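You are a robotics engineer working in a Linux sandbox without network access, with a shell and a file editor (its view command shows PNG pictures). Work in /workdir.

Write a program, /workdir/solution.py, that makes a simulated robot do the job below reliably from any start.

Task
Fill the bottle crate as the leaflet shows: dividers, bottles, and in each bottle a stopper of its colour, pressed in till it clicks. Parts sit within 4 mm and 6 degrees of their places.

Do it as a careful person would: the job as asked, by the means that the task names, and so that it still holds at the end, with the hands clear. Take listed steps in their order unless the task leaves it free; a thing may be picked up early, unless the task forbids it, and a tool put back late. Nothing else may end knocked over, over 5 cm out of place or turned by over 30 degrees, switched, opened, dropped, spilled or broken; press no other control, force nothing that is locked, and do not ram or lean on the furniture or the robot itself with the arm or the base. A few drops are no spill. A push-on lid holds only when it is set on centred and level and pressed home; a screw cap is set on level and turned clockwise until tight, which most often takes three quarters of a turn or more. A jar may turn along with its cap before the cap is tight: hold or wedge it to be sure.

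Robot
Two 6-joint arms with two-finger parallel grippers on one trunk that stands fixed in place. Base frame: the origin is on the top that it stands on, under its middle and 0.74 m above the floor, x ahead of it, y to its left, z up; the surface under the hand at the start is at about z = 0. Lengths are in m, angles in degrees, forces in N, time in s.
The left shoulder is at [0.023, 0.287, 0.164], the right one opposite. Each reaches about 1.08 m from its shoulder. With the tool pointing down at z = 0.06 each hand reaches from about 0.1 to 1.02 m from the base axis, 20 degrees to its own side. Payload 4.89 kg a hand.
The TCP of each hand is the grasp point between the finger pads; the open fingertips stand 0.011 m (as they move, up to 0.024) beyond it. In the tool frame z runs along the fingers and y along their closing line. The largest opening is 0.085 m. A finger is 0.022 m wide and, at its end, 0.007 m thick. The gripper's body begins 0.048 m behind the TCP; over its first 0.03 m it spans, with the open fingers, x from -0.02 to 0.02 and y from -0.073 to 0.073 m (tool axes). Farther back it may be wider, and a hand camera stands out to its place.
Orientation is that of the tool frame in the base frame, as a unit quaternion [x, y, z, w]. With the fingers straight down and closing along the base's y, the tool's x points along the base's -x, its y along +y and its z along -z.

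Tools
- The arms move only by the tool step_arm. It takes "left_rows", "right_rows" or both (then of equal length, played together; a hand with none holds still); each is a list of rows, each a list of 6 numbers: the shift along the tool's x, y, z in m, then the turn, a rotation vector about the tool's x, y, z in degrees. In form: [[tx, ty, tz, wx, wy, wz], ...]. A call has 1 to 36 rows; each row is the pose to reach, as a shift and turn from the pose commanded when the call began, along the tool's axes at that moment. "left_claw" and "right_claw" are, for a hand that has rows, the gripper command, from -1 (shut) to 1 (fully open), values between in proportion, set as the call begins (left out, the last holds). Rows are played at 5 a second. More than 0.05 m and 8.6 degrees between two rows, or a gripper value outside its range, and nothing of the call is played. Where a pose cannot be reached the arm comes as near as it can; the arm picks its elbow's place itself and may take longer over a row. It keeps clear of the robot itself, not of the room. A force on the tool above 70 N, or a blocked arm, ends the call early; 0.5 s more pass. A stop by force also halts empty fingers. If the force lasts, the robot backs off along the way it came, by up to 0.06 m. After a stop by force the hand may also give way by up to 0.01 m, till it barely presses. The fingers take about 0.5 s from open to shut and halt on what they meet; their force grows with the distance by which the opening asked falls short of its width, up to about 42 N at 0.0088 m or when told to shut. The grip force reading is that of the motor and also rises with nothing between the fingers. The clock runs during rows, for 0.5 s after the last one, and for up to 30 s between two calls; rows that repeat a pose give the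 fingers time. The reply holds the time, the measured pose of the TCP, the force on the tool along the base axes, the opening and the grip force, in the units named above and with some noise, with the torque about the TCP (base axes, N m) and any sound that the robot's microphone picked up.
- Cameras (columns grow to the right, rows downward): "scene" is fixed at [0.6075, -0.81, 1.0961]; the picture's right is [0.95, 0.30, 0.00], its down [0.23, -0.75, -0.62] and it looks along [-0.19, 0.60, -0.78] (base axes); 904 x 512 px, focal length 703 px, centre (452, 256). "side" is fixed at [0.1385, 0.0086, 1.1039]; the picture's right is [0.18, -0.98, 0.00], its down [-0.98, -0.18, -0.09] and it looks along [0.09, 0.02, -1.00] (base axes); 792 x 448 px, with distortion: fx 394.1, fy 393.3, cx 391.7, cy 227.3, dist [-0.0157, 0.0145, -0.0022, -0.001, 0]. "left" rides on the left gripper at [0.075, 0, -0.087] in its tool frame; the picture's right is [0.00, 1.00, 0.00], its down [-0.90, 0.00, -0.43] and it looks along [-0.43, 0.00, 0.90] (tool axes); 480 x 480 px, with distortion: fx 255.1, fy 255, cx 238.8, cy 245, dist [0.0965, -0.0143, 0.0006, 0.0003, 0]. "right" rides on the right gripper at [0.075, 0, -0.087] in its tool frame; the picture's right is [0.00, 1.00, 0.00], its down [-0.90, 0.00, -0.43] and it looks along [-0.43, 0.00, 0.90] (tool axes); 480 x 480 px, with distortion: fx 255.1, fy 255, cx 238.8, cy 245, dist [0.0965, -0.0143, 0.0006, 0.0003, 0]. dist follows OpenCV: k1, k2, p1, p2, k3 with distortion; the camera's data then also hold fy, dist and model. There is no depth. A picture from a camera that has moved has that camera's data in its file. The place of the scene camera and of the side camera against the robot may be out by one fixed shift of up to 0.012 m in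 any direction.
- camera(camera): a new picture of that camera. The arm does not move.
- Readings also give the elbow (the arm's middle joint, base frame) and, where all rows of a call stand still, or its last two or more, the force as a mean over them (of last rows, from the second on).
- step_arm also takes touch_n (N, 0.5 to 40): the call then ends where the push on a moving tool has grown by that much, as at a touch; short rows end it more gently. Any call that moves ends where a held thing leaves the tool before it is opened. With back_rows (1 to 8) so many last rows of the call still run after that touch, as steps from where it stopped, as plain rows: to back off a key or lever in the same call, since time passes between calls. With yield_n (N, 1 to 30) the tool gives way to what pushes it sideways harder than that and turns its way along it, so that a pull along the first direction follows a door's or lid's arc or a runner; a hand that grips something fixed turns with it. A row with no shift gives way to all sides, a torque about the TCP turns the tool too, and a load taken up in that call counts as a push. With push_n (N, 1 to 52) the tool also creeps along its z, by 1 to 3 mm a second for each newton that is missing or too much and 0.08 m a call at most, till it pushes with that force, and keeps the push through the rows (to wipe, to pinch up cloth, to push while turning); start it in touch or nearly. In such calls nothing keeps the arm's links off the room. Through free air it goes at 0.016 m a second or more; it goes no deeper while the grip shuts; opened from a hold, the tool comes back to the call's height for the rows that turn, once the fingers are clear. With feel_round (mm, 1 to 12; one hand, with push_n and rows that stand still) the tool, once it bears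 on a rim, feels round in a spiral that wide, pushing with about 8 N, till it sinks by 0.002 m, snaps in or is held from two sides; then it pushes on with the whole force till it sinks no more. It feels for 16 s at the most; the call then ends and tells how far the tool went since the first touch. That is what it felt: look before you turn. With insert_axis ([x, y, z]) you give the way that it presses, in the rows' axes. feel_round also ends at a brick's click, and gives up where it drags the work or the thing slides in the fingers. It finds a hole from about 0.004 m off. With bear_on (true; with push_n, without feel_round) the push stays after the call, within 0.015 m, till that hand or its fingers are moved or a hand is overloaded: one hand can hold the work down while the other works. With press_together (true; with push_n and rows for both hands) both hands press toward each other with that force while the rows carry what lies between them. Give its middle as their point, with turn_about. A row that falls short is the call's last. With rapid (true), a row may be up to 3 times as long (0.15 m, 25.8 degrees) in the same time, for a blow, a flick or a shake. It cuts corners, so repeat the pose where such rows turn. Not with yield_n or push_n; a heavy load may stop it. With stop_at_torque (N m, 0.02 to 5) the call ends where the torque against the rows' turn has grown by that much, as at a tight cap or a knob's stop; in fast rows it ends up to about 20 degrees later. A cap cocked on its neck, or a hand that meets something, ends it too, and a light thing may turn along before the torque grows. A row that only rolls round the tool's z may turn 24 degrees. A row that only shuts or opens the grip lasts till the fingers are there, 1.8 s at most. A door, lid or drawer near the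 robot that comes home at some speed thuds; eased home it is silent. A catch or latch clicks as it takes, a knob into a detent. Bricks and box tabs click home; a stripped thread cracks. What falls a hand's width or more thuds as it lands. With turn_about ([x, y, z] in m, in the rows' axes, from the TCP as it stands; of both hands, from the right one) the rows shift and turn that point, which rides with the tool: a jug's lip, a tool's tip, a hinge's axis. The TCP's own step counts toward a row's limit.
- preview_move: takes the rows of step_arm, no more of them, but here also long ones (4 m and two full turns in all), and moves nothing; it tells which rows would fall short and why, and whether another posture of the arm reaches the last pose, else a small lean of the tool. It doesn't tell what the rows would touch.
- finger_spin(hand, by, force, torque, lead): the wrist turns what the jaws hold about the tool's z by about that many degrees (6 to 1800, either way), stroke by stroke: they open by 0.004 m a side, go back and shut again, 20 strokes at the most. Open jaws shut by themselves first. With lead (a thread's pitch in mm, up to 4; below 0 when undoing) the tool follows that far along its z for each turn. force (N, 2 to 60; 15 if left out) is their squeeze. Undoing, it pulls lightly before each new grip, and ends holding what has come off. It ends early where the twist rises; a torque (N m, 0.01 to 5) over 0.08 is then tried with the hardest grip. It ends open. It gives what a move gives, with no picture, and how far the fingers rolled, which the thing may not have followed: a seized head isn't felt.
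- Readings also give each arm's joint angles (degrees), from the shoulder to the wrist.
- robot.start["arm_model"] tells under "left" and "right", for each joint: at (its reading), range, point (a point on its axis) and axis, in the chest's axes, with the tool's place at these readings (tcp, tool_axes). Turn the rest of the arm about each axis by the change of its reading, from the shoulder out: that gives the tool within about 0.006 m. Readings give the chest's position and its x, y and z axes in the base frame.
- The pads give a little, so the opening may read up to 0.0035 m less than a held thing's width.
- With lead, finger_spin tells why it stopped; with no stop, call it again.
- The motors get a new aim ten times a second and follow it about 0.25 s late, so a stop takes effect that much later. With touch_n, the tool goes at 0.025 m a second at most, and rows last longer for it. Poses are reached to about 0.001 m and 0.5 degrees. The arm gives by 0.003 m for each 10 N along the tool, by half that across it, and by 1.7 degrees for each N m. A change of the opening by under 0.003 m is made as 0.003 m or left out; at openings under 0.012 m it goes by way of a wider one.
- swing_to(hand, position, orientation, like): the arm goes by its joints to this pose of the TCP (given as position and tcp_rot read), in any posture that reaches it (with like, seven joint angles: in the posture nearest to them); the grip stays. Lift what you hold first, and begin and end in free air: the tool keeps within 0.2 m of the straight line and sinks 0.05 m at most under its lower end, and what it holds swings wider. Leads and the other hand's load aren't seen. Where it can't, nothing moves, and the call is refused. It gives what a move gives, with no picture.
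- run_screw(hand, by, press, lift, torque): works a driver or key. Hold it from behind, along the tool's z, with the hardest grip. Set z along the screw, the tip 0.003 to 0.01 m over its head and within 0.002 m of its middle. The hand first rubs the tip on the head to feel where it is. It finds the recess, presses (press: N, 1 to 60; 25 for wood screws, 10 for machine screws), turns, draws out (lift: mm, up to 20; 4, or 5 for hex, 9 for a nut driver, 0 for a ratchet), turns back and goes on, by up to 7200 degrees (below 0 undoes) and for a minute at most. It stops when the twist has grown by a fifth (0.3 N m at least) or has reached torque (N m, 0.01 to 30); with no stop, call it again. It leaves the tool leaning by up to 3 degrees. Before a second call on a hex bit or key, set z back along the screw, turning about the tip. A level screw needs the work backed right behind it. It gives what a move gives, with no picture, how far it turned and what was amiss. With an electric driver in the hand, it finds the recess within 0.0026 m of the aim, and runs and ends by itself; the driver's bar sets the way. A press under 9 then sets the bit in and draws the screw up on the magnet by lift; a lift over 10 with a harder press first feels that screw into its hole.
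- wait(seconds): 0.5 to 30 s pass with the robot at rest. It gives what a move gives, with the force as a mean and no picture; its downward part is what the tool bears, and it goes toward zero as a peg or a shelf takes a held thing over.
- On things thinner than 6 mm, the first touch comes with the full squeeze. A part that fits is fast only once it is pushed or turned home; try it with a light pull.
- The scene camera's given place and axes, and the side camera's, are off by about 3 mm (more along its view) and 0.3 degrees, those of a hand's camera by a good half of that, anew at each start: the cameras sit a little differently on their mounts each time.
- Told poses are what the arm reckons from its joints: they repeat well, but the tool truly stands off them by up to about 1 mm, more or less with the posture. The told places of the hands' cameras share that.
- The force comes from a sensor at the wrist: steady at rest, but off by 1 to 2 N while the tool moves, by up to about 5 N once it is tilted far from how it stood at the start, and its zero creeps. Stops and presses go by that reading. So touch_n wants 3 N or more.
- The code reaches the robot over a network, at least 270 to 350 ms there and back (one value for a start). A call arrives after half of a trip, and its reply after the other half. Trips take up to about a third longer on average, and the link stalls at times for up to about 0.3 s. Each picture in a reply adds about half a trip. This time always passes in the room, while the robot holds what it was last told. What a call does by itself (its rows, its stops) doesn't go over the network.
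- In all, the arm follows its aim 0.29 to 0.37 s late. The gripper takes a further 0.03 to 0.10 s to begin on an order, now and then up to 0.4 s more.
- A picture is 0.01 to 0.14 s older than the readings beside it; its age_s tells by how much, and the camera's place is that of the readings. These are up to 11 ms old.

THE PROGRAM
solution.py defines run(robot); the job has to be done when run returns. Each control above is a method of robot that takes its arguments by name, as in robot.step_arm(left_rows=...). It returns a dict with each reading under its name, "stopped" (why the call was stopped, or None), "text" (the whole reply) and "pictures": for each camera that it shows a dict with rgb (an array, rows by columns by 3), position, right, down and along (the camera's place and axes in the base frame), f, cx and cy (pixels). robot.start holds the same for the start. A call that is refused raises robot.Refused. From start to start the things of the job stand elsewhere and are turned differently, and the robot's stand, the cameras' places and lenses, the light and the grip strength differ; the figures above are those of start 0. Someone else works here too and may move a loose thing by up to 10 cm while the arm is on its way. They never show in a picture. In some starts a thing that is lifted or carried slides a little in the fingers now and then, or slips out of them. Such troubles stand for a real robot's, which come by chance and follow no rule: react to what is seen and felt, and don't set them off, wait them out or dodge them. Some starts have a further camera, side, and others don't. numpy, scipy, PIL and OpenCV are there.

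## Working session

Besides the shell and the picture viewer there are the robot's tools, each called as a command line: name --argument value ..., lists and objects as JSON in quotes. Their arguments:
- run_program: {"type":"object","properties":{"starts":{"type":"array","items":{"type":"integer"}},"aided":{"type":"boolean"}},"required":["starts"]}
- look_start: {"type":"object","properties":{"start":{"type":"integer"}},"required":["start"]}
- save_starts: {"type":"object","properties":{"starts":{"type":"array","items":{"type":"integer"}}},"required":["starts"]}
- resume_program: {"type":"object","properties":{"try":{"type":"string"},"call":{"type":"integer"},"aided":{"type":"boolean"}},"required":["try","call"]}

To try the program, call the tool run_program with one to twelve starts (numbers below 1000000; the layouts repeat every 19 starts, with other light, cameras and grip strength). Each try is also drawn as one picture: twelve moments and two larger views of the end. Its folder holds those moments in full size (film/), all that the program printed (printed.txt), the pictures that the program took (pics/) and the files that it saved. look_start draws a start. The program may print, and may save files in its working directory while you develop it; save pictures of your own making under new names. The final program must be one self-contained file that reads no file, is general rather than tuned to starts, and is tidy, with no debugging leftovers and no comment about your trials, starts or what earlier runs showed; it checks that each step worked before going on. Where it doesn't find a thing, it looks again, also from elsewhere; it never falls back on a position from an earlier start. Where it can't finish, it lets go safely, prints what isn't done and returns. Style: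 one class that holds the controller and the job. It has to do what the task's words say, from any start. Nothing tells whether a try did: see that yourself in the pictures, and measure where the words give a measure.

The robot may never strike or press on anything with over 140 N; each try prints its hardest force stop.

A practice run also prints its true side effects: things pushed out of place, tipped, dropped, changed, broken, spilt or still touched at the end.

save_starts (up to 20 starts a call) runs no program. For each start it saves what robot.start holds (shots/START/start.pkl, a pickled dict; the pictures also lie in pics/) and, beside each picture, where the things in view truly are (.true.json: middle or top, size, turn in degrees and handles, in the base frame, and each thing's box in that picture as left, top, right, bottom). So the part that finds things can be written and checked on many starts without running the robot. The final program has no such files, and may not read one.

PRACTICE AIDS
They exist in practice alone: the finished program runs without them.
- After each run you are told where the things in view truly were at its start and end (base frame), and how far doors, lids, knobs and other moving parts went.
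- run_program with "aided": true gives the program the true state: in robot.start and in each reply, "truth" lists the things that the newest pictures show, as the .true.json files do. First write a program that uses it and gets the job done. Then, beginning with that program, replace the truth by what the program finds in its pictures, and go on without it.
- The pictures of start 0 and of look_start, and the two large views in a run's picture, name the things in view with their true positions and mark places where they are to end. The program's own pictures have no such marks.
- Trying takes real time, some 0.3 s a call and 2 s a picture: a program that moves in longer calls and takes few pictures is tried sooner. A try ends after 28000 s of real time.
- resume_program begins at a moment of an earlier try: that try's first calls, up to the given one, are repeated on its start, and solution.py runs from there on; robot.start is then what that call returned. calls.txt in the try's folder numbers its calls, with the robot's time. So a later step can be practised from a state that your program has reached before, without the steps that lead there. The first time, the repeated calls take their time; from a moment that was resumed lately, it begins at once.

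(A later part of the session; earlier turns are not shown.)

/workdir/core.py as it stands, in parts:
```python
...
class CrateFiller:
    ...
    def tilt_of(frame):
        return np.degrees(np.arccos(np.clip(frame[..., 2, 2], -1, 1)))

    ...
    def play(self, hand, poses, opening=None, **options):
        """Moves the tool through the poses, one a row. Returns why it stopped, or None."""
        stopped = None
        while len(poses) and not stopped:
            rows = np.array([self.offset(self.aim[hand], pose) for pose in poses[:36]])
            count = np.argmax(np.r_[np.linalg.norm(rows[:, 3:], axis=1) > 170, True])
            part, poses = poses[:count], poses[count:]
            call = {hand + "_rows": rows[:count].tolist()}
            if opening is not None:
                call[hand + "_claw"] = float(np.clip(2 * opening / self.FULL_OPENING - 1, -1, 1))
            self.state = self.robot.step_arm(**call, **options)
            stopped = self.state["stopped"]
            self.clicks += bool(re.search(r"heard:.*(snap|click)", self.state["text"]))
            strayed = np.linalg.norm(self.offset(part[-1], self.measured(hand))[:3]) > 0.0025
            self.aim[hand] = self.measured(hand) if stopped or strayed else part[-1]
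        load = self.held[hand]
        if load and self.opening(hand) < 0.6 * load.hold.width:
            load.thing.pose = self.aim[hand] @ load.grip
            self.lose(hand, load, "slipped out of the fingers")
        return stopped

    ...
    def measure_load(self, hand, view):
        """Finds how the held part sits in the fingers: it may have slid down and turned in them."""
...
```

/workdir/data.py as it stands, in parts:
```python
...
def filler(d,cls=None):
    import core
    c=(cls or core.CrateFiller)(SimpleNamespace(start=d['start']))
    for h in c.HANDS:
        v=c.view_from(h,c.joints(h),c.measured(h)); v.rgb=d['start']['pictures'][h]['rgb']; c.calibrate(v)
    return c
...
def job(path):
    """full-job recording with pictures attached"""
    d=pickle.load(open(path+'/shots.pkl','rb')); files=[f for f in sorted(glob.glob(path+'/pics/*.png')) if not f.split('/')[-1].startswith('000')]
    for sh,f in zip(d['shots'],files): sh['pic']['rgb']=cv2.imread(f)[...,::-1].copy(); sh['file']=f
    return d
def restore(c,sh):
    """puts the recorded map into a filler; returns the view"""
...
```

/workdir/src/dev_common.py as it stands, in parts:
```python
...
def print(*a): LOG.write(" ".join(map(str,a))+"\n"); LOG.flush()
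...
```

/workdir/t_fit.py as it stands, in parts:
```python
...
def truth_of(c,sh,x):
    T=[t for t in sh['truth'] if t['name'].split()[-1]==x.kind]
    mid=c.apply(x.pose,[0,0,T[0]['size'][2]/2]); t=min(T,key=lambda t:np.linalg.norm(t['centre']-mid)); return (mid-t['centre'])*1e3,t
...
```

View /workdir/runs/016_start11/film.png

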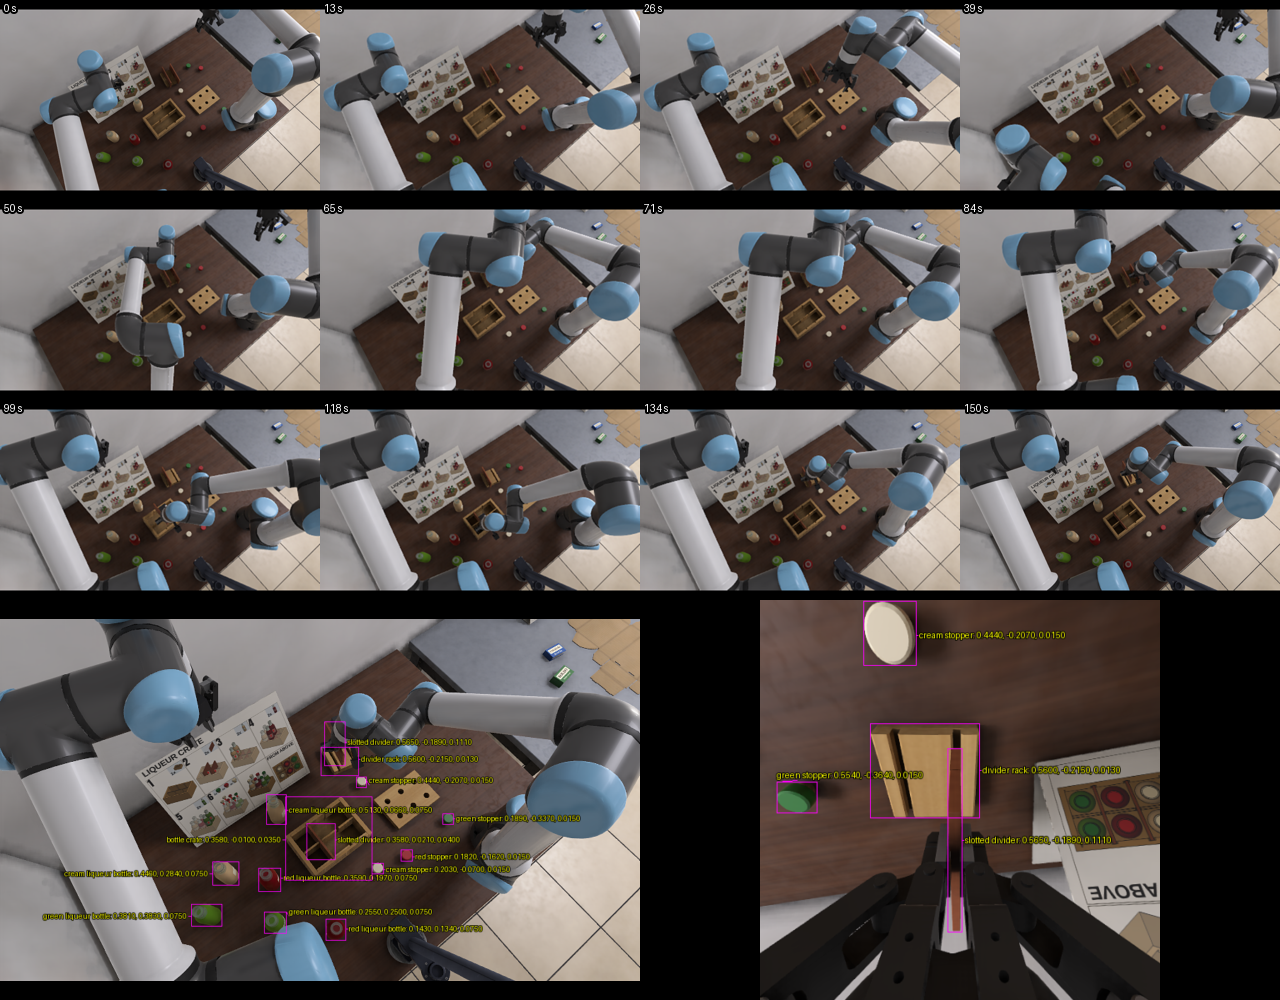

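```bash
cd /workdir && awk '/^STEP/{c++} c==2' runs/016_start8/log.txt | cut -c1-210 | sed -e 's/, /,/g' -e 's/stopped: //' | head -75
```

```text
STEP divider None [0.031,0.0] cpu 11
    #44 t89.0 r n16 {'right_claw': -0.48} [0.4946,-0.1957,0.1438] e [0.7,-0.8,1.4,-0.2,0.1,-0.1] F [0.8,-0.4,-0.5] T [0.05,0.12,0.03] w 0.0218 
  pick right divider [0.498,-0.195] lean 15 cost 1.72
    #45 picture 11 right
  measure divider#210 True share 0.94 moved [0.5,-0.1,0.0] err [-0.2,-0.9,-0.0] tilt 0.0/0 dyaw -0.4
    #46 t91.5 r n2 {} [0.4895,-0.1964,0.1238] e [0.3,-0.9,1.0,-0.1,0.1,-0.1] F [0.5,-0.2,-0.1] T [0.04,0.09,0.02] w 0.0218 
    #47 t94.5 r n10 {'touch_n': 5} [0.4773,-0.195,0.0769] e [0.6,-0.9,0.6,-0.1,0.1,-0.1] F [0.8,0.1,0.3] T [-0.01,0.11,0.03] w 0.0218 
    #48 t96.3 r n3 {'right_claw': -1.0} [0.4773,-0.1951,0.077] e [0.6,-1.0,0.5,-0.1,0.1,-0.1] F [0.5,0.4,0.6] T [-0.05,0.09,0.05] w 0.0059 
    #49 t98.1 r n4 {} [0.477,-0.1951,0.1101] e [0.6,-1.0,1.5,-0.1,0.1,-0.1] F [0.6,0.6,-0.7] T [-0.08,0.12,0.05] w 0.0059 
  insert
    #51 t104.1 r n23 {} [0.3511,-0.0576,0.1647] e [-0.0,-0.6,0.7,-0.2,0.1,-0.1] F [1.1,1.0,-0.1] T [-0.14,0.16,0.09] w 0.0059 
    #52 picture 12 right
      gone cream stopper#270 [0.249,-0.146] notruth
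      new green stopper#302 [0.249,-0.145]  err [-1.0,-2.2,-0.0] tilt 0.0/0 
  measure crate#8 True share 0.94 moved [-0.3,-0.7,0.0] err [0.4,-0.7,-0.0] tilt 0.0/0 dyaw -0.0
  measure_load divider share 0.93 change [-3.6,0.2,-2.6,-0.0,4.2,0.0] err [0.4,-1.0,-2.9] tilt 4.1/0 dyaw -0.1
    #53 t106.7 r n3 {} [0.3351,-0.0433,0.1516] e [0.4,-0.8,0.3,-0.5,-0.0,0.0] F [1.1,-0.4,0.1] T [0.06,0.15,0.01] w 0.0059 
    #54 t114.7 r n36 {'touch_n': 4} [0.3396,-0.0426,0.1319] e [1.5,-0.8,-2.2,-0.2,0.1,-0.1] F [0.8,-0.4,1.9] T [0.07,0.18,0.01] w 0.0059 stopped in row 36 (right) TOUCH's line,as far along as the to
    #55 t116.1 r n2 {} [0.3361,-0.0402,0.1494] e [-0.2,0.3,0.4,-0.2,-0.4,0.1] F [0.4,-0.1,-1.6] T [0.03,0.1,0.01] w 0.0059 
    #56 t123.6 r n34 {'touch_n': 4} [0.3405,-0.0406,0.1322] e [1.0,-0.1,-3.6,-0.2,-0.3,0.3] F [1.0,-0.1,0.4] T [-0.03,0.21,-0.03] w 0.0059 stopped in row 33 (right) TOUCH's line,as far along as the 
    #57 t125.0 r n2 {} [0.336,-0.0424,0.1497] e [-0.0,0.7,0.1,0.0,0.2,-0.1] F [0.5,0.3,-1.3] T [-0.03,0.11,0.04] w 0.0059 
    #58 t132.6 r n34 {'touch_n': 4} [0.3401,-0.0421,0.1316] e [1.2,1.0,-2.9,0.4,0.2,-0.1] F [0.8,-0.1,0.2] T [0.05,0.2,0.06] w 0.0059 stopped in row 34 (right) TOUCH's line,as far along as the tool 
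Trying again: the divider stopped 62 mm above its seat.
    #59 t134.2 r n3 {} [0.3399,-0.0431,0.1656] e [0.3,-1.0,-0.2,0.1,-0.1,0.0] F [0.5,-0.6,-0.5] T [0.08,0.11,0.0] w 0.0059 
  insert
    #61 t141.2 r n28 {} [0.3657,-0.0291,0.2008] e [0.4,0.2,-0.2,0.0,0.3,-0.1] F [-0.1,0.3,-1.7] T [-0.06,-0.08,-0.01] w 0.0059 
    #62 t143.6 r n7 {} [0.3667,-0.0287,0.1699] e [0.6,0.8,-0.2,0.1,0.1,0.2] F [-0.7,0.9,-0.2] T [-0.14,-0.1,-0.03] w 0.0059 
    #63 picture 13 right
  measure crate#8 True share 0.93 moved [0.7,0.1,0.0] err [0.1,-0.7,-0.0] tilt 0.0/0 dyaw -0.0
  measure_load divider share 0.87 change [2.2,-0.2,1.5,0.0,-0.9,-0.1] err [1.9,-1.6,-0.8] tilt 0.9/4 dyaw -0.1
    #64 t146.2 r n3 {} [0.383,-0.0432,0.1503] e [0.4,0.5,-0.1,0.1,0.2,0.3] F [-0.8,0.2,-0.6] T [-0.06,-0.12,-0.01] w 0.0059 
    #65 t154.1 r n36 {'touch_n': 4} [0.3786,-0.0422,0.1325] e [1.7,0.0,-3.7,0.0,0.2,-0.1] F [-0.1,0.3,0.4] T [-0.03,-0.11,-0.01] w 0.0059 stopped in row 36 (right) TOUCH's line,as far along as the t
    #66 t155.5 r n2 {} [0.3827,-0.0441,0.1477] e [0.4,0.6,0.6,0.1,-0.1,0.2] F [-0.4,-0.7,-0.8] T [0.09,-0.08,-0.01] w 0.0059 
    #67 t160.4 r n36 {'touch_n': 4} [0.3848,-0.0442,0.1361] e [9.3,0.8,-6.8,0.2,-5.1,0.1] F [-0.5,0.3,-0.7] T [-0.08,-0.07,0.0] w 0.0059 stopped in row 20 (right) TOUCH's line,as far along as the to
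    #68 t161.6 r n1 {} [0.3823,-0.0401,0.1482] e [0.1,-0.8,-0.0,-0.2,0.4,0.0] F [-0.3,-0.1,-1.4] T [-0.01,-0.09,0.0] w 0.0059 
    #69 t169.1 r n36 {'touch_n': 4} [0.3788,-0.0408,0.1321] e [2.4,-0.0,-4.9,0.0,0.3,-0.2] F [0.3,-0.5,0.7] T [0.0,-0.04,0.04] w 0.0059 stopped in row 33 (right) TOUCH's line,as far along as the too
Trying again: the divider stopped 62 mm above its seat.
    #70 t170.7 r n3 {} [0.3779,-0.0406,0.1695] e [-0.8,-0.2,-0.3,-0.0,-0.0,0.1] F [-0.5,0.0,-1.1] T [-0.02,-0.1,-0.01] w 0.0059 
  insert
    #72 t172.9 r n4 {} [0.365,-0.0275,0.1678] e [-0.7,-0.2,-0.3,0.0,0.3,-0.1] F [0.3,-0.3,-0.5] T [0.03,0.02,0.02] w 0.0059 
    #73 picture 14 right
  measure crate#8 True share 0.93 moved [0.3,-0.0,0.0] err [0.4,-0.7,-0.0] tilt 0.0/0 dyaw 0.0
  measure_load divider share 0.83 change [1.0,0.0,0.9,-0.0,0.5,-0.0] err [3.4,-1.5,-0.3] tilt 0.3/4 dyaw 0.1
    #74 t175.4 r n3 {} [0.3808,-0.0426,0.15] e [-0.3,-0.1,-0.5,0.2,0.0,0.2] F [-1.1,0.0,-0.5] T [-0.03,-0.15,0.02] w 0.0059 
    #75 t183.4 r n36 {'touch_n': 4} [0.3771,-0.0423,0.1313] e [0.6,-0.5,-3.7,-0.3,-0.1,0.3] F [-0.4,-0.5,-0.2] T [0.02,-0.01,0.01] w 0.0059 stopped in row 36 (right) TOUCH's line,as far along as the
    #76 t184.8 r n2 {} [0.3815,-0.0449,0.1476] e [-0.1,0.8,-0.1,0.3,-0.1,-0.0] F [-0.2,0.3,-1.2] T [-0.06,-0.07,-0.02] w 0.0059 
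    #77 t190.8 r n35 {'touch_n': 4} [0.3798,-0.0438,0.1347] e [4.9,-0.3,-7.6,0.2,-1.9,0.3] F [-1.3,1.7,1.2] T [-0.01,0.1,-0.11] w 0.0059 stopped in row 26 (right) TOUCH's line,as far along as the to
    #78 t192.0 r n1 {} [0.382,-0.0421,0.1471] e [0.3,0.6,0.5,0.1,0.7,-0.3] F [-0.2,0.2,-0.5] T [-0.05,-0.04,-0.02] w 0.0059 
    #79 t199.0 r n35 {'touch_n': 4} [0.3787,-0.0417,0.1318] e [2.9,0.2,-5.2,-0.2,0.5,-0.2] F [-0.5,-0.5,1.0] T [0.05,-0.08,0.02] w 0.0059 stopped in row 31 (right) TOUCH's line,as far along as the t
Trying again: the divider stopped 62 mm above its seat.
    #80 t200.6 r n3 {} [0.3784,-0.0422,0.168] e [-0.2,0.5,-0.4,-0.0,0.0,0.0] F [-1.6,0.0,-1.1] T [-0.02,-0.26,-0.01] w 0.0059 
  put_down
    #82 t205.5 r n16 {} [0.4106,0.3337,0.1081] e [-0.6,-1.4,-1.4,0.1,0.2,-0.3] F [-0.6,0.4,-0.6] T [-0.04,-0.09,-0.03] w 0.0059 
    #83 picture 15 right
  measure_load divider share 0.87 change [-0.8,-0.0,-0.1,0.0,-0.4,0.0] err [1.5,0.1,2.8] tilt 0.5/8 dyaw 0.4
    #84 t207.7 r n2 {} [0.4305,0.3319,0.0887] e [-0.8,-1.0,-2.2,0.1,0.5,-0.3] F [-0.9,-0.1,-0.3] T [-0.02,-0.12,-0.03] w 0.0059 
    #85 t210.4 r n14 {'touch_n': 4} [0.4316,0.332,0.0759] e [4.2,-0.3,-14.4,0.1,-0.1,-0.2] F [0.2,0.3,0.2] T [-0.09,0.06,0.0] w 0.0059 stopped in row 10 (right) TOUCH's line,as far along as the tool
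    #86 t212.2 r n3 {'right_claw': -0.48} [0.4315,0.332,0.0759] e [-0.1,-0.1,-0.0,-0.0,0.0,0.0] F [0.5,0.1,-0.4] T [-0.03,0.06,0.01] w 0.0218 
    #87 t214.2 r n5 {} [0.4157,0.3169,0.1426] e [0.2,-0.8,-0.2,-0.0,0.0,0.0] F [-0.5,0.7,-0.5] T [-0.11,-0.07,-0.04] w 0.0218 
    #88 picture 16 right
  measure divider#210 True share 0.96 moved [4.1,3.2,0.0] err [1.1,-0.8,0.0] tilt 0.0/0 dyaw 0.2
    #91 t221.1 r n17 {} [0.1151,-0.0537,0.5459] e [-0.1,-1.6,-0.5,0.1,0.0,0.1] F [0.0,0.1,0.1] T [-0.02,0.01,0.0] w 0.0218 
    #93 t224.4 l n10 {'left_claw': -0.48} [0.4224,0.3217,0.1322] e [-0.2,0.2,0.7,0.2,0.0,0.2] F [1.3,-0.7,0.2] T [0.09,0.16,-0.01] w 0.0218 
  pick left divider [0.424,0.323] lean 15 cost 1.08
    #94 picture 17 left
  measure divider#210 True share 0.95 moved [-0.5,-0.2,0.0] err [0.6,-1.0,0.0] tilt 0.0/0 dyaw 0.2
    #95 t226.6 l n2 {} [0.4186,0.3169,0.112] e [-0.0,-0.7,0.7,0.1,0.1,0.1] F [0.6,-0.6,0.2] T [0.06,0.07,0.0] w 0.0218 
    #96 t229.5 l n10 {'touch_n': 5} [0.4089,0.3088,0.065] e [0.1,-0.3,0.4,0.2,0.0,0.1] F [1.0,-1.1,0.9] T [0.14,0.11,-0.02] w 0.0218 
    #97 t231.3 l n3 {'left_claw': -1.0} [0.4088,0.3089,0.0652] e [0.2,-0.1,0.2,0.2,0.1,0.1] F [0.8,-1.0,0.6] T [0.14,0.09,-0.01] w 0.0059 
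    #98 t232.7 l n2 {} [0.4088,0.3085,0.0849] e [0.4,-0.4,0.6,0.2,0.1,0.1] F [0.5,-0.8,-0.2] T [0.09,0.07,-0.02] w 0.0059 
  insert
    #100 t239.5 l n27 {} [0.3511,-0.0575,0.1659] e [1.0,0.2,-0.3,-0.1,0.1,0.2] F [0.5,-0.5,-0.4] T [0.03,0.1,0.03] w 0.0059 
    #101 picture 18 left
  measure crate#8 True share 0.93 moved [-0.9,0.5,0.0] err [-0.5,-0.2,-0.0] tilt 0.0/0 dyaw -0.1
  measure_load divider share 0.96 change [0.6,-0.1,-1.9,0.0,0.2,-0.0] err [-0.1,-0.7,-2.1] tilt 0.3/0 dyaw -0.3
```

```bash
cd /workdir && cat data.py t_load.py t_ghost.py
```

```text
import pickle,glob,re,numpy as np,cv2
def runs():
    out={}
    for f in sorted(glob.glob('runs/00[57]_start*/shots.pkl')):
        out[int(re.search(r'start(\d+)',f).group(1))]=f
    return dict(sorted(out.items()))
def load(s): return pickle.load(open(runs()[s],'rb'))
def alltruth(d):
    T={}
    for r in [d['start']]+d['shots']:
        for t in r['truth']:
            if not any(u['name']==t['name'] and np.linalg.norm(np.subtract(u['centre'],t['centre']))<.01 for u in T.values()): T[len(T)]=t
    return list(T.values())
def bgr(p): return np.ascontiguousarray(p['rgb'][...,::-1])
from types import SimpleNamespace
def filler(d,cls=None):
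    import core
    c=(cls or core.CrateFiller)(SimpleNamespace(start=d['start']))
    for h in c.HANDS:
        v=c.view_from(h,c.joints(h),c.measured(h)); v.rgb=d['start']['pictures'][h]['rgb']; c.calibrate(v)
    return c
def mkview(c,sh):
    c.state=sh['state']; h=sh['hand']; p=sh['pic']
    v=c.view_from(h,c.joints(h),c.lens_pose(p)@np.linalg.inv(c.told_mount[h])); v.rgb=p['rgb']; return v
PAL={'table':(50,50,70),'divider':(0,110,255),'wood':(255,120,0),'paper':(150,150,150),'red':(0,0,255),'green':(0,220,0),'cream':(255,255,255)}
def classimg(v):
    im=np.zeros(v.rgb.shape,np.float32)
    for k,col in PAL.items():
        m=v.maps[k][...,None]; im=im*(1-m)+m*np.array(col)
    im[~v.free]*=0.3
    return np.uint8(im)
def compare(c,T):
    """matches things with truth: returns list of (name, err mm, tilt pair), missing, ghosts"""
    out=[];miss=[];used=[]
    for t in T:
        w=t['name'].split(); kind=w[-1]; col=w[0] if kind in('bottle','stopper') else None
        C=[x for x in c.known(kind,col) if x not in used]
        d=[np.array(t['centre'])-c.apply(x.pose,[0,0,t['size'][2]/2]) for x in C]
        n=[np.linalg.norm(v) for v in d]
        if C and min(n)<(0.08 if kind=='leaflet' else 0.03):
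            i=int(np.argmin(n)); x=C[i]; used.append(x)
            out.append((kind,col,np.round(-d[i]*1e3,1),round(float((c.yaw_of(x.pose)-t['yaw']+90)%180-90),1),int(round(c.tilt_of(x.pose))),t['tilt'],x))
        else: miss.append((t['name'],t['centre'][:2]))
    return out,miss,[(x.kind,x.colour,np.round(x.pose[:2,3],2).tolist(),int(c.tilt_of(x.pose))) for x in c.things if x not in used]
def overlay(c,v,things=None):
    im=np.ascontiguousarray(np.uint8(255*(v.rgb[...,::-1]/255)**0.8))
    for x in things or c.things:
        for sh in c.shapes_of([x]):
            if np.max((sh-v.lens[:3,3])@v.lens[:3,2])>0:
                cv2.polylines(im,[cv2.convexHull(np.int32(np.clip(c.project(v,sh),-3000,3000)*16))],True,(255,255,0) if x.kind!='stopper' else (255,0,255),1,cv2.LINE_AA,4)
    return im
def job(path):
    """full-job recording with pictures attached"""
    d=pickle.load(open(path+'/shots.pkl','rb')); files=[f for f in sorted(glob.glob(path+'/pics/*.png')) if not f.split('/')[-1].startswith('000')]
    for sh,f in zip(d['shots'],files): sh['pic']['rgb']=cv2.imread(f)[...,::-1].copy(); sh['file']=f
    return d
def restore(c,sh):
    """puts the recorded map into a filler; returns the view"""
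    c.things=[]
    for kind,col,P,serial in sh['things']: x=c.new_thing(kind,col); x.pose=P.copy(); x.serial=serial; c.things.append(x)
    c.held=dict.fromkeys(c.HANDS); h=sh['hand']
    v=mkview(c,sh)
    if sh['held']:
        x=[t for t in c.things if t.serial==sh['held'][0]][0]; c.held[h]=SimpleNamespace(thing=x,grip=sh['held'][1].copy(),width=c.opening(h)); x.pose=v.tool@c.held[h].grip
    for x in c.things:
        x.packed=x.kind in('divider','bottle','stopper') and x not in c.loads() and any(np.all(np.abs(np.linalg.solve(k.pose,x.pose)[:2,3])<c.CRATE[:2]/2) for k in c.known('crate'))
    for k in c.known('crate'): c.crate_frame=k.pose
    c.classify(v); c.chart(v); return v
def zoom(im,centre,w,s):
    x,y=np.clip(np.int32(centre)-w//2,0,np.array(im.shape[1::-1])-w); return cv2.resize(im[y:y+w,x:x+w],None,fx=s,fy=s,interpolation=cv2.INTER_CUBIC),np.array([x,y])
from data import *; from mont import montage; from t_fit import draw,truth_of; import sys
np.set_printoptions(suppress=True,linewidth=200,precision=1)
ims=[]
for r in sys.argv[2:]:
    d=job('runs/'+r); c=filler(d); last=None
    for k,sh in enumerate(d['shots']):
        if sh['caller'][-2]=='insert' and sh['tag'].startswith(sys.argv[1]) and last=='pick':
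            v=restore(c,sh); L=c.held[v.hand]; b=L.grip.copy(); e0,t=truth_of(c,sh,L.thing); c.measure_load(v.hand,v); e,t=truth_of(c,sh,L.thing)
            print(r,k,v.hand,'%.2f'%v.share,'before',e0,'after',e,'tilt %.1f'%c.tilt_of(L.thing.pose),t['tilt']); ims.append(draw(c,v))
        last=sh['caller'][-2]
montage(ims[:6],3,.8,'v/m.png')
import data,re,sys,glob,numpy as np,cv2,mont
ims=[];labs=[]
for f in sorted(sum((glob.glob(f'runs/{r}*/log.txt') for r in sys.argv[1:]),[])):
    d=None
    for l in open(f):
        m=re.search(r'picture (\d+)',l)
        if m: n=int(m.group(1))
        m=re.search(r'new (\w*) (bottle|stopper|divider)#(\d+).*GHOST',l)
        if m:
            d=d or data.job(f[:-8]); c=data.filler(d); 
            if n+1>=len(d['shots']): continue
            v=data.restore(c,d['shots'][n]); T=[t for t in d['shots'][n+1]['things'] if t[3]==int(m.group(3))]
            if not T: continue
            x=c.new_thing(*T[0][:2]); x.pose=T[0][2]; ims.append(data.overlay(c,v,[x])); labs.append(f'{f[5:-8]} {n} {m.group(1)} {m.group(2)}')
print(labs); mont.montage(ims[:12],3,.7,'v/m.png',labs)
```

```bash
cd /workdir && export OMP_NUM_THREADS=1 && cat t_fit.py | head -30; cat > t_one.py <<'E'
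from data import *; from mont import montage; from t_fit import draw,truth_of; import sys
np.set_printoptions(suppress=True,linewidth=200,precision=1)
ims=[]
for a in sys.argv[1:]:
    r,k=a.split(':'); d=job('runs/'+r); c=filler(d); sh=d['shots'][int(k)]
    v=restore(c,sh); L=c.held[v.hand]; e0,t=truth_of(c,sh,L.thing); c.measure_load(v.hand,v); e,t=truth_of(c,sh,L.thing)
    print(r,k,v.hand,'%.2f'%v.share,'before',e0,'after',e,'tilt %.1f'%c.tilt_of(L.thing.pose),t['tilt'])
    im=np.ascontiguousarray(np.uint8(255*(v.rgb[...,::-1]/255)**0.7)); s=3
    big=cv2.resize(im[100:400,180:300],None,fx=s,fy=s,interpolation=cv2.INTER_CUBIC); ims.append(big.copy())
    p,n,g,f,own=v.debug
    for q,ff in zip(p,f): cv2.circle(big,tuple(np.int32((q-(180,100)+.5)*s)),1,(0,int(255*ff),int(255*(1-ff))),-1)
    ims.append(big)
cv2.imwrite('v/m.png',np.hstack(ims))
E
python3 t_one.py 016_start8:12 016_start8:18
```

```text
from data import *; from mont import montage; import sys,time
np.set_printoptions(suppress=True,linewidth=200,precision=1)
def draw(c,v,w=None):
    px,n,g,f,own=v.debug; lo,hi=px.min(0),px.max(0); w=int(min(max(hi-lo)+30,480)); s=640/w
    im,o=zoom(bgr(dict(rgb=v.rgb)),(lo+hi)/2,w,s)
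    for p,gi,fi in zip(px,g,f):
        q=(p-o+.5)*s-.5; cv2.circle(im,tuple(np.int32(q*8).tolist()),10,(0,255,0) if abs(gi)<.7 and fi>.4 else (0,255,255) if abs(gi)<.7 else (0,0,255),-1,cv2.LINE_AA,3)
    return im[:640,:640]
def truth_of(c,sh,x):
    T=[t for t in sh['truth'] if t['name'].split()[-1]==x.kind]
    mid=c.apply(x.pose,[0,0,T[0]['size'][2]/2]); t=min(T,key=lambda t:np.linalg.norm(t['centre']-mid)); return (mid-t['centre'])*1e3,t
if __name__=='__main__':
    d=job('runs/'+sys.argv[1]); c=filler(d); ims=[]; what=sys.argv[2]
    for k,sh in enumerate(d['shots']):
        step=sh['caller'][-2]; kind=sh['tag'].split()[0] if sh['tag'] else ''
        v=None; t0=time.process_time()
        if what=='crate' and step in('insert','release') and kind!='stopper':
            v=restore(c,sh); x=c.known('crate')[0]; x.pose=c.displaced(x.pose,np.random.normal(size=6)*[.002,.002,0,0,0,1]); q=c.fit(v,x,c.raised(x.pose,.07),np.array([.003,.003,.002,0,0,2]))
        if what==kind+'_held' and step=='insert':
            v=restore(c,sh); L=c.held[v.hand]; x=L.thing; F=c.displaced(v.tool,[0,0,.012,0,0,0]); q=c.fit(v,x,F,np.array([.002,.002,.003,.3,3,.4]))
            print('   change',c.offset(F,x.pose@np.linalg.inv(v.tool@L.grip)@F)*[1e3,1e3,1e3,1,1,1],end=' ')
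        if what==kind+'_pick' and step=='pick' or what==kind+'_set' and step=='release' or what=='lip' and kind=='stopper' and step=='insert':
            v=restore(c,sh); kk='bottle' if what=='lip' else kind
            x=min([t for t in c.known(kk)],key=lambda t:np.linalg.norm(c.apply(np.linalg.inv(v.tool),c.apply(t.pose,[0,0,{'bottle':.145,'stopper':.022,'divider':.048}[kk]]))[:2]))
            x.pose=c.displaced(x.pose,np.random.normal(size=6)*[.0015,.0015,0,0,0,1]); q=c.fit(v,x,x.pose.copy(),np.array([.003,.003,.002*(kind=='divider'),0,0,2*(kind=='divider')]))
        if v:
            e,t=truth_of(c,sh,x); print(k,v.hand[0],step,'q %.2f'%q,'n',len(v.debug[0]),'err',e,'tool',e@v.tool[:3,:3],'yaw %.2f'%((c.yaw_of(x.pose)-t['yaw']+90)%180-90) if x.kind in('crate','divider') else '','tilt %.1f'%c.tilt_of(x.pose),t['tilt'],'cpu %.2f'%(time.process_time()-t0)); ims.append(draw(c,v))
    montage(ims[:6],3,1,'v/m.png')
016_start8 12 right 0.89 before [-0.8 -0.8 -0.3] after [-1.  -1.2 -0.9] tilt 1.8 0
016_start8 18 left 0.95 before [-0.8 -0.6 -0.2] after [-0.  -0.6 -1.9] tilt 0.4 0
```

View /workdir/v/m.png

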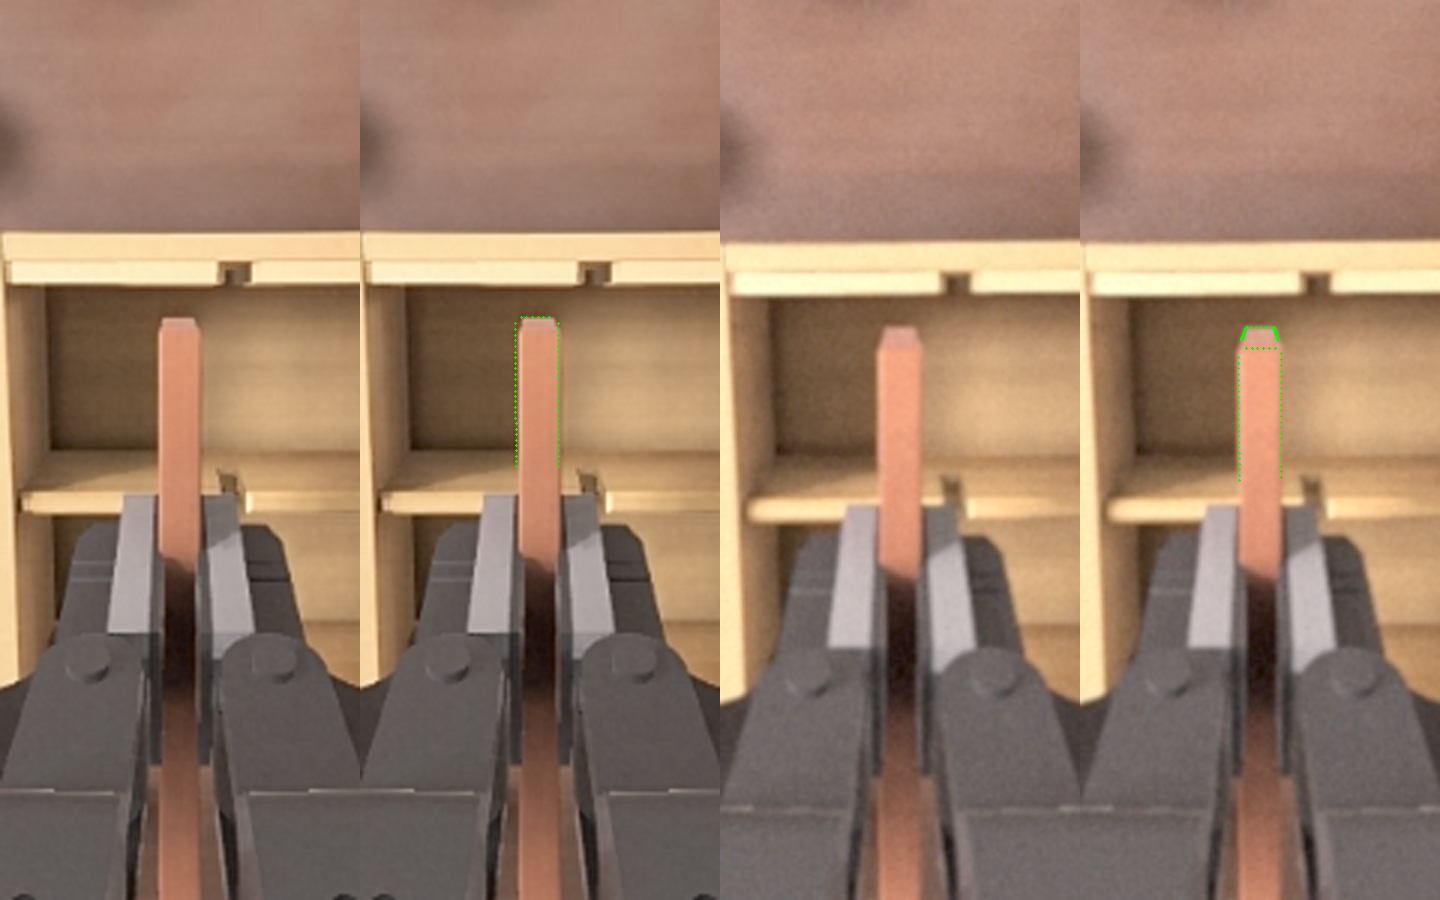

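```bash
cd /workdir && grep -h -B3 -A12 "measure_load divider" runs/016_start10/log.txt | cut -c1-170 | sed -e 's/, /,/g' -e 's/stopped: //' | sed -n '17,48p'; echo; grep -h "measure_load divider" runs/01[46]_start*/log.txt | cut -c23- | sed -e 's/, /,/g'
```

```text
--
    #51 t106.0 l n12 {} [0.371,-0.1241,0.1656] e [0.9,-0.6,-0.0,-0.1,-0.4,-0.3] F [1.0,0.5,0.6] T [-0.07,0.16,-0.02] w 0.006 
    #52 picture 12 left
  measure crate#38 True share 0.93 moved [2.3,1.4,0.0] err [2.1,1.7,0.0] tilt 0.0/0 dyaw -0.2
  measure_load divider share 0.71 change [-2.5,-0.1,-0.1,0.3,-0.2,0.1] err [1.3,0.9,0.0] tilt 0.2/1 dyaw 0.5
    #53 t109.1 l n4 {} [0.3923,-0.1375,0.1471] e [0.7,-0.5,0.3,-0.2,0.1,-0.1] F [0.1,0.7,0.4] T [-0.09,0.03,-0.01] w 0.006 
    #54 t116.5 l n36 {'touch_n': 4} [0.3881,-0.1381,0.131] e [2.5,-0.4,-5.3,0.0,-0.4,-0.5] F [0.8,0.0,1.5] T [-0.1,0.21,0.03] w 0.006 stopped in row 33 (left) 
    #55 t118.0 l n2 {} [0.3908,-0.14,0.1454] e [-0.0,0.2,-0.2,0.0,0.1,0.2] F [0.5,0.5,0.5] T [-0.07,0.09,-0.03] w 0.006 
    #56 t121.8 l n35 {'touch_n': 4} [0.3909,-0.1394,0.1353] e [6.5,-0.4,-9.6,0.1,-5.6,0.2] F [0.9,0.8,0.9] T [-0.13,0.13,-0.02] w 0.006 stopped in row 14 (left
    #57 t123.0 l n1 {} [0.3905,-0.1379,0.1444] e [-0.5,0.7,0.8,-0.2,-0.2,0.2] F [0.7,0.6,0.3] T [-0.1,0.11,-0.03] w 0.006 
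    #58 t129.6 l n35 {'touch_n': 4} [0.388,-0.1378,0.1311] e [2.6,0.6,-6.3,-0.2,-0.7,-0.4] F [0.7,0.5,2.6] T [-0.16,0.28,0.0] w 0.006 stopped in row 29 (left) 
Trying again: the divider stopped 62 mm above its seat.
    #59 t131.3 l n3 {} [0.3872,-0.1374,0.1653] e [-0.8,-0.4,-0.1,0.2,0.8,0.6] F [0.7,-0.2,0.7] T [0.03,0.14,-0.01] w 0.006 
  insert
    #61 t138.5 l n28 {} [0.3542,-0.1528,0.1973] e [1.3,-0.8,1.2,-0.2,-0.4,0.3] F [0.8,-0.9,1.0] T [0.12,0.09,-0.01] w 0.006 
    #62 t141.0 l n7 {} [0.3514,-0.1531,0.1648] e [1.3,0.5,0.9,-0.3,-0.6,0.2] F [-0.2,0.2,0.2] T [-0.03,-0.03,0.04] w 0.006 
    #63 picture 13 left
  measure crate#38 True share 0.93 moved [0.8,-0.9,0.0] err [-0.1,-0.1,0.0] tilt 0.0/0 dyaw 0.6
  measure_load divider share 0.94 change [0.0,0.0,0.1,-0.4,0.3,-0.0] err [0.3,-0.0,-0.5] tilt 1.0/1 dyaw 0.6
    #64 t143.6 l n3 {} [0.3364,-0.1388,0.1465] e [1.5,0.6,1.0,-0.2,-0.7,0.3] F [0.1,-0.3,0.8] T [0.04,-0.01,0.0] w 0.006 
    #65 t151.9 l n36 {'touch_n': 4} [0.3423,-0.1393,0.1247] e [1.0,0.6,0.8,-0.1,-0.6,0.2] F [0.5,-0.5,0.4] T [0.06,0.06,0.01] w 0.006 
    #66 t153.1 l n1 {'touch_n': 4} [0.3425,-0.1393,0.1237] e [0.8,0.6,0.9,-0.1,-0.6,0.2] F [0.0,0.0,0.9] T [-0.01,-0.03,0.03] w 0.006 
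    #67 t157.4 l n16 {'touch_n': 20} [0.3427,-0.1388,0.0782] e [0.8,1.1,0.4,-0.1,-0.6,0.2] F [0.3,0.4,0.6] T [-0.07,0.04,0.03] w 0.006 
    #68 t160.1 l n11 {'touch_n': 5} [0.3429,-0.1389,0.0734] e [1.9,1.0,-4.7,-0.1,-0.3,0.2] F [-0.3,0.2,1.7] T [-0.05,-0.07,0.05] w 0.006 stopped in row 9 (left
    #69 t161.9 l n3 {'left_claw': -0.48} [0.3429,-0.1389,0.0734] e [0.0,-0.0,-0.0,-0.0,0.0,-0.0] F [-0.4,0.3,1.1] T [-0.04,-0.1,0.05] w 0.022 
    #70 t164.0 l n5 {} [0.3614,-0.1387,0.1415] e [-0.5,0.0,-0.6,-0.2,-0.5,-0.0] F [-0.4,-0.5,0.7] T [0.05,-0.07,0.01] w 0.022 
    #71 picture 14 left
  measure divider#115 True share 0.94 moved [-1.0,0.2,0.0] err [-0.7,0.1,0.0] tilt 0.0/0 dyaw 0.6
RESULT divider None [0.031,0.0] True
STEP bottle cream [-0.062,0.031] cpu 14
    #73 t168.8 l n7 {'left_claw': 0.08} [0.2292,-0.0248,0.2127] e [0.1,0.2,0.4,-0.1,-0.1,0.0] F [0.1,0.4,1.1] T [-0.06,0.01,0.01] w 0.046 

 share 0.92 change [1.9,-0.4,-1.3,0.0,-2.7,0.0] err [0.4,-0.2,-1.8] tilt 2.9/0 dyaw 0.3
 share 0.87 change [-3.5,0.6,2.6,-0.0,1.5,-0.0] err [1.7,-0.1,1.2] tilt 0.9/2 dyaw 0.0
 share 0.80 change [-0.4,0.0,1.3,-0.2,-0.4,0.0] err [-2.3,0.7,0.8] tilt 0.7/0 dyaw 0.3
 share 0.89 change [-0.3,-0.0,-1.2,-0.0,-0.1,0.0] err [0.6,-0.1,-2.1] tilt 0.2/0 dyaw 0.1
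 share 0.86 change [0.2,-0.2,-2.6,-0.1,-0.2,-0.0] err [0.2,-0.2,-2.8] tilt 0.3/0 dyaw 0.4
 share 0.95 change [0.2,-0.2,-3.1,-0.1,0.4,-0.0] err [-0.1,-0.3,-2.0] tilt 0.5/0 dyaw -0.1
 share 0.82 change [-0.1,0.2,1.6,0.3,0.2,0.1] err [0.9,-0.0,0.7] tilt 0.3/0 dyaw 0.4
 share 0.93 change [-0.3,0.1,-1.3,0.1,0.1,0.2] err [0.6,0.1,-2.6] tilt 0.1/0 dyaw 0.4
 share 0.80 change [0.7,-0.1,-0.2,0.0,-1.9,0.1] err [-1.1,-0.3,-0.2] tilt 2.0/0 dyaw -0.2
 share 0.95 change [-0.8,0.1,-0.3,-0.0,2.0,0.1] err [-0.3,0.2,-0.9] tilt 2.1/0 dyaw -0.0
 share 0.94 change [0.4,-0.0,-1.4,0.1,0.1,0.0] err [0.6,-0.1,-3.1] tilt 0.5/0 dyaw 0.4
 share 0.97 change [-0.2,-0.0,-1.7,0.2,-0.1,-0.0] err [0.2,0.4,-2.5] tilt 0.4/0 dyaw -0.2
 share 0.84 change [-1.1,-0.0,-1.2,0.0,0.6,0.1] err [0.6,0.3,-0.7] tilt 0.4/0 dyaw -0.2
 share 0.91 change [-1.5,0.1,2.1,-0.2,0.4,-0.1] err [-0.2,-0.4,2.1] tilt 0.1/0 dyaw -0.1
 share 0.78 change [-2.6,-0.1,-0.2,0.2,-0.1,0.1] err [1.3,0.6,-0.6] tilt 0.3/0 dyaw -0.2
 share 0.71 change [-2.5,-0.1,-0.1,0.3,-0.2,0.1] err [1.3,0.9,0.0] tilt 0.2/1 dyaw 0.5
 share 0.94 change [0.0,0.0,0.1,-0.4,0.3,-0.0] err [0.3,-0.0,-0.5] tilt 1.0/1 dyaw 0.6
 share 0.84 change [0.0,0.1,0.2,0.2,-0.1,0.0] err [1.1,0.3,0.9] tilt 0.3/0 dyaw -0.2
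 share 0.84 change [-0.2,0.2,1.9,0.3,0.2,0.0] err [0.0,-0.2,1.8] tilt 0.3/0 dyaw -0.0
 share 0.93 change [1.7,-0.2,-1.8,-0.1,-0.5,0.1] err [0.4,-0.0,-2.3] tilt 0.3/0 dyaw 0.1
 share 0.87 change [-0.9,-0.1,-0.9,-0.3,1.8,-0.1] err [0.2,-0.3,0.0] tilt 2.0/2 dyaw 0.2
 share 0.60 change [0.9,0.2,2.3,0.0,0.8,-0.1] err [-1.5,-0.7,3.6] tilt 0.7/0 dyaw -0.4
 share 0.91 change [-1.1,-0.1,-1.4,-0.0,0.6,0.1] err [0.7,0.4,-1.3] tilt 0.5/0 dyaw 0.5
 share 0.95 change [0.9,-0.3,-3.0,0.0,0.1,-0.1] err [0.7,0.1,-3.1] tilt 0.6/0 dyaw 0.1
 share 0.86 change [0.7,-0.0,-0.5,0.0,-2.1,-0.1] err [-0.9,-0.1,0.2] tilt 2.1/0 dyaw 0.1
 share 0.93 change [-3.6,0.2,-2.6,-0.0,4.2,0.0] err [0.4,-1.0,-2.9] tilt 4.1/0 dyaw -0.1
 share 0.87 change [2.2,-0.2,1.5,0.0,-0.9,-0.1] err [1.9,-1.6,-0.8] tilt 0.9/4 dyaw -0.1
 share 0.83 change [1.0,0.0,0.9,-0.0,0.5,-0.0] err [3.4,-1.5,-0.3] tilt 0.3/4 dyaw 0.1
 share 0.87 change [-0.8,-0.0,-0.1,0.0,-0.4,0.0] err [1.5,0.1,2.8] tilt 0.5/8 dyaw 0.4
 share 0.96 change [0.6,-0.1,-1.9,0.0,0.2,-0.0] err [-0.1,-0.7,-2.1] tilt 0.3/0 dyaw -0.3
 share 0.89 change [0.5,-0.0,-2.6,-0.0,-0.4,0.0] err [-0.4,0.6,-2.6] tilt 0.3/0 dyaw 0.2
 share 0.95 change [1.2,-0.0,-2.3,-0.0,-0.4,-0.0] err [-0.5,0.1,-2.2] tilt 0.1/0 dyaw 0.3
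```

```bash
cd /workdir && grep -n -m1 -B16 -A3 "bottle stopped" runs/016_start6/log.txt | cut -c1-190 | sed -e 's/, /,/g' -e 's/stopped: //' ; grep "measure_load bottle" runs/016_start6/log.txt | cut -c23-; grep -n -A12 -m1 "put_down" runs/016_start6/log.txt | cut -c1-190 | sed -e 's/, /,/g'
```

```text
180-    #134 t278.7 r n5 {'right_claw': 0.08} [0.1536,-0.0327,0.2129] e [-0.1,0.9,0.2,0.2,-0.0,0.1] F [0.2,-0.8,-0.3] T [0.11,0.03,0.0] w 0.046 
181-  pick right bottle [0.154,-0.033] lean 0 cost 0.55
182-    #135 picture 26 right
183-  measure bottle#3 True share 0.78 moved [0.8,-0.2,0.0] err [0.8,0.1,-0.0] tilt 0.0/0
184-    #136 t281.2 r n2 {} [0.1551,-0.0334,0.1932] e [-0.0,0.8,0.4,0.1,-0.1,-0.1] F [-0.3,-0.5,0.3] T [0.06,-0.04,0.03] w 0.046 
185-    #137 t284.2 r n10 {'touch_n': 5} [0.1562,-0.0338,0.1474] e [-0.4,0.6,0.7,0.1,-0.1,-0.1] F [-0.1,-0.4,0.4] T [0.05,-0.02,0.01] w 0.046 
186-    #138 t285.9 r n3 {'right_claw': -1.0} [0.1562,-0.0343,0.1481] e [-0.0,0.3,0.0,0.0,-0.3,-0.2] F [0.4,0.0,-0.1] T [0.11,-0.02,0.03] w 0.0279 
187-    #139 t287.4 r n2 {} [0.1561,-0.034,0.1683] e [-0.2,0.5,-0.2,-0.1,-0.2,-0.2] F [-0.2,-0.7,-3.7] T [0.17,-0.08,-0.01] w 0.0279 
188-  insert
189-    #141 t293.6 r n24 {} [0.3398,-0.1226,0.2498] e [-0.3,0.7,0.3,-0.0,-0.3,-0.0] F [-0.2,-0.4,-3.3] T [0.05,-0.03,0.04] w 0.0279 
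190-    #142 picture 27 right
191-  measure crate#8 True share 0.86 moved [0.4,0.7,0.0] err [0.5,-0.7,0.0] tilt 0.0/0 dyaw 0.1
192-  measure_load bottle share 0.42 change [-0.0,0.0,-0.0,-0.0,-0.0,0.0] err [2.8,0.6,21.7] tilt 1.8/0
193-    #143 t296.1 r n3 {} [0.34,-0.1226,0.2283] e [0.4,0.4,-0.2,-0.0,-0.3,0.0] F [0.0,-0.8,-3.4] T [0.11,-0.02,0.01] w 0.0279 
194-    #144 t300.5 r n17 {'touch_n': 4} [0.3406,-0.1221,0.212] e [-0.0,0.7,0.1,-0.0,-0.3,0.0] F [-0.1,-0.8,-3.6] T [0.11,-0.01,0.02] w 0.0279 
195-    #145 t304.4 r n18 {'touch_n': 5} [0.3407,-0.1221,0.1764] e [-0.1,0.7,-15.3,-0.0,-0.3,0.0] F [-0.1,-0.2,-2.8] T [0.05,0.0,0.02] w 0.0279 stopped in row 15 (right) TOUCH's l
196:Trying again: the bottle stopped 20 mm above its seat.
197-    #146 t306.3 r n5 {} [0.3405,-0.1222,0.25] e [0.2,0.1,0.1,0.0,-0.0,-0.0] F [-0.1,-0.4,-4.4] T [0.07,-0.02,0.01] w 0.0275 
198-  insert
199-    #148 t308.9 r n6 {} [0.3407,-0.1227,0.2498] e [0.0,-0.2,0.3,0.2,-0.1,-0.1] F [-0.4,-0.6,-3.9] T [0.08,-0.06,0.0] w 0.0275 
share 0.69 change [-0.2, 0.6, 1.4, 0.1, -0.2, -0.0] err [-0.5, -0.2, 1.5] tilt 0.5/0
share 0.73 change [1.7, 0.9, -0.2, 0.4, -0.8, -0.0] err [0.1, -0.9, 1.1] tilt 0.5/0
share 0.72 change [2.1, 1.6, 1.1, 0.3, -0.6, 0.0] err [-0.0, -0.0, 1.1] tilt 0.6/0
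share 0.71 change [-0.4, 1.1, 1.2, 0.4, -0.2, -0.0] err [0.6, -0.8, 1.2] tilt 0.1/0
share 0.42 change [-0.0, 0.0, -0.0, -0.0, -0.0, 0.0] err [2.8, 0.6, 21.7] tilt 1.8/0
share 0.47 change [-0.0, 0.0, -0.0, -0.0, -0.0, 0.0] err [1.1, 1.8, 27.2] tilt 0.3/1
share 0.54 change [-7.0, -3.6, 0.1, -2.1, 3.9, -0.0] err [1.5, 1.6, 21.4] tilt 4.5/1
share 0.51 change [-1.9, -0.9, -1.8, -0.4, 1.3, -0.0] err [0.5, 1.5, 19.9] tilt 1.3/3
share 0.73 change [-2.4, -1.3, -0.2, -0.3, 0.4, -0.0] err [0.9, 0.7, 2.3] tilt 0.4/0
share 0.75 change [2.6, -1.0, -0.3, -0.2, -0.7, -0.0] err [0.9, 1.8, 0.9] tilt 0.6/0
218:  put_down
219-    #162 t343.7 r n27 {} [0.3615,0.177,0.1896] e [-0.5,1.0,-1.4,0.4,-0.0,0.1] F [0.0,-0.8,-3.6] T [0.1,0.01,0.03] w 0.0275 
220-    #163 picture 30 right
221-  measure_load bottle share 0.51 change [-1.9,-0.9,-1.8,-0.4,1.3,-0.0] err [0.5,1.5,19.9] tilt 1.3/3
222-    #164 t345.8 r n2 {} [0.3624,0.1754,0.1716] e [-0.1,0.9,-1.7,0.2,0.0,0.1] F [-0.3,-0.7,-3.9] T [0.07,-0.05,0.02] w 0.0275 
223-    #165 t347.3 r n13 {'touch_n': 4} [0.3622,0.1755,0.1705] e [-2.8,0.8,-26.5,0.2,0.0,0.1] F [-0.2,-0.7,-2.6] T [0.07,-0.02,0.01] w 0.0275 stopped in row 3 (right) TOUCH's lin
224-    #166 t349.1 r n3 {'right_claw': 0.08} [0.3622,0.1755,0.1705] e [0.0,-0.0,-0.0,-0.0,-0.0,-0.0] F [0.0,-1.0,0.0] T [0.12,0.02,0.01] w 0.046 
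225-    #167 t350.9 r n4 {} [0.3665,0.1708,0.2351] e [-0.1,-0.5,0.1,-0.0,-0.0,-0.0] F [0.1,-0.9,-0.6] T [0.12,0.0,0.0] w 0.046 
226-    #168 picture 31 right
227-  measure bottle#3 True share 0.76 moved [-4.1,5.5,0.0] err [0.9,1.5,0.0] tilt 0.0/0
228-    #170 t354.7 r n4 {'right_claw': 0.08} [0.3564,0.1856,0.2128] e [0.3,-0.4,0.3,0.0,-0.3,-0.0] F [0.0,-1.0,0.3] T [0.14,-0.01,0.03] w 0.046 
229-  pick right bottle [0.356,0.186] lean 0 cost 0.69
230-    #171 picture 32 right
```

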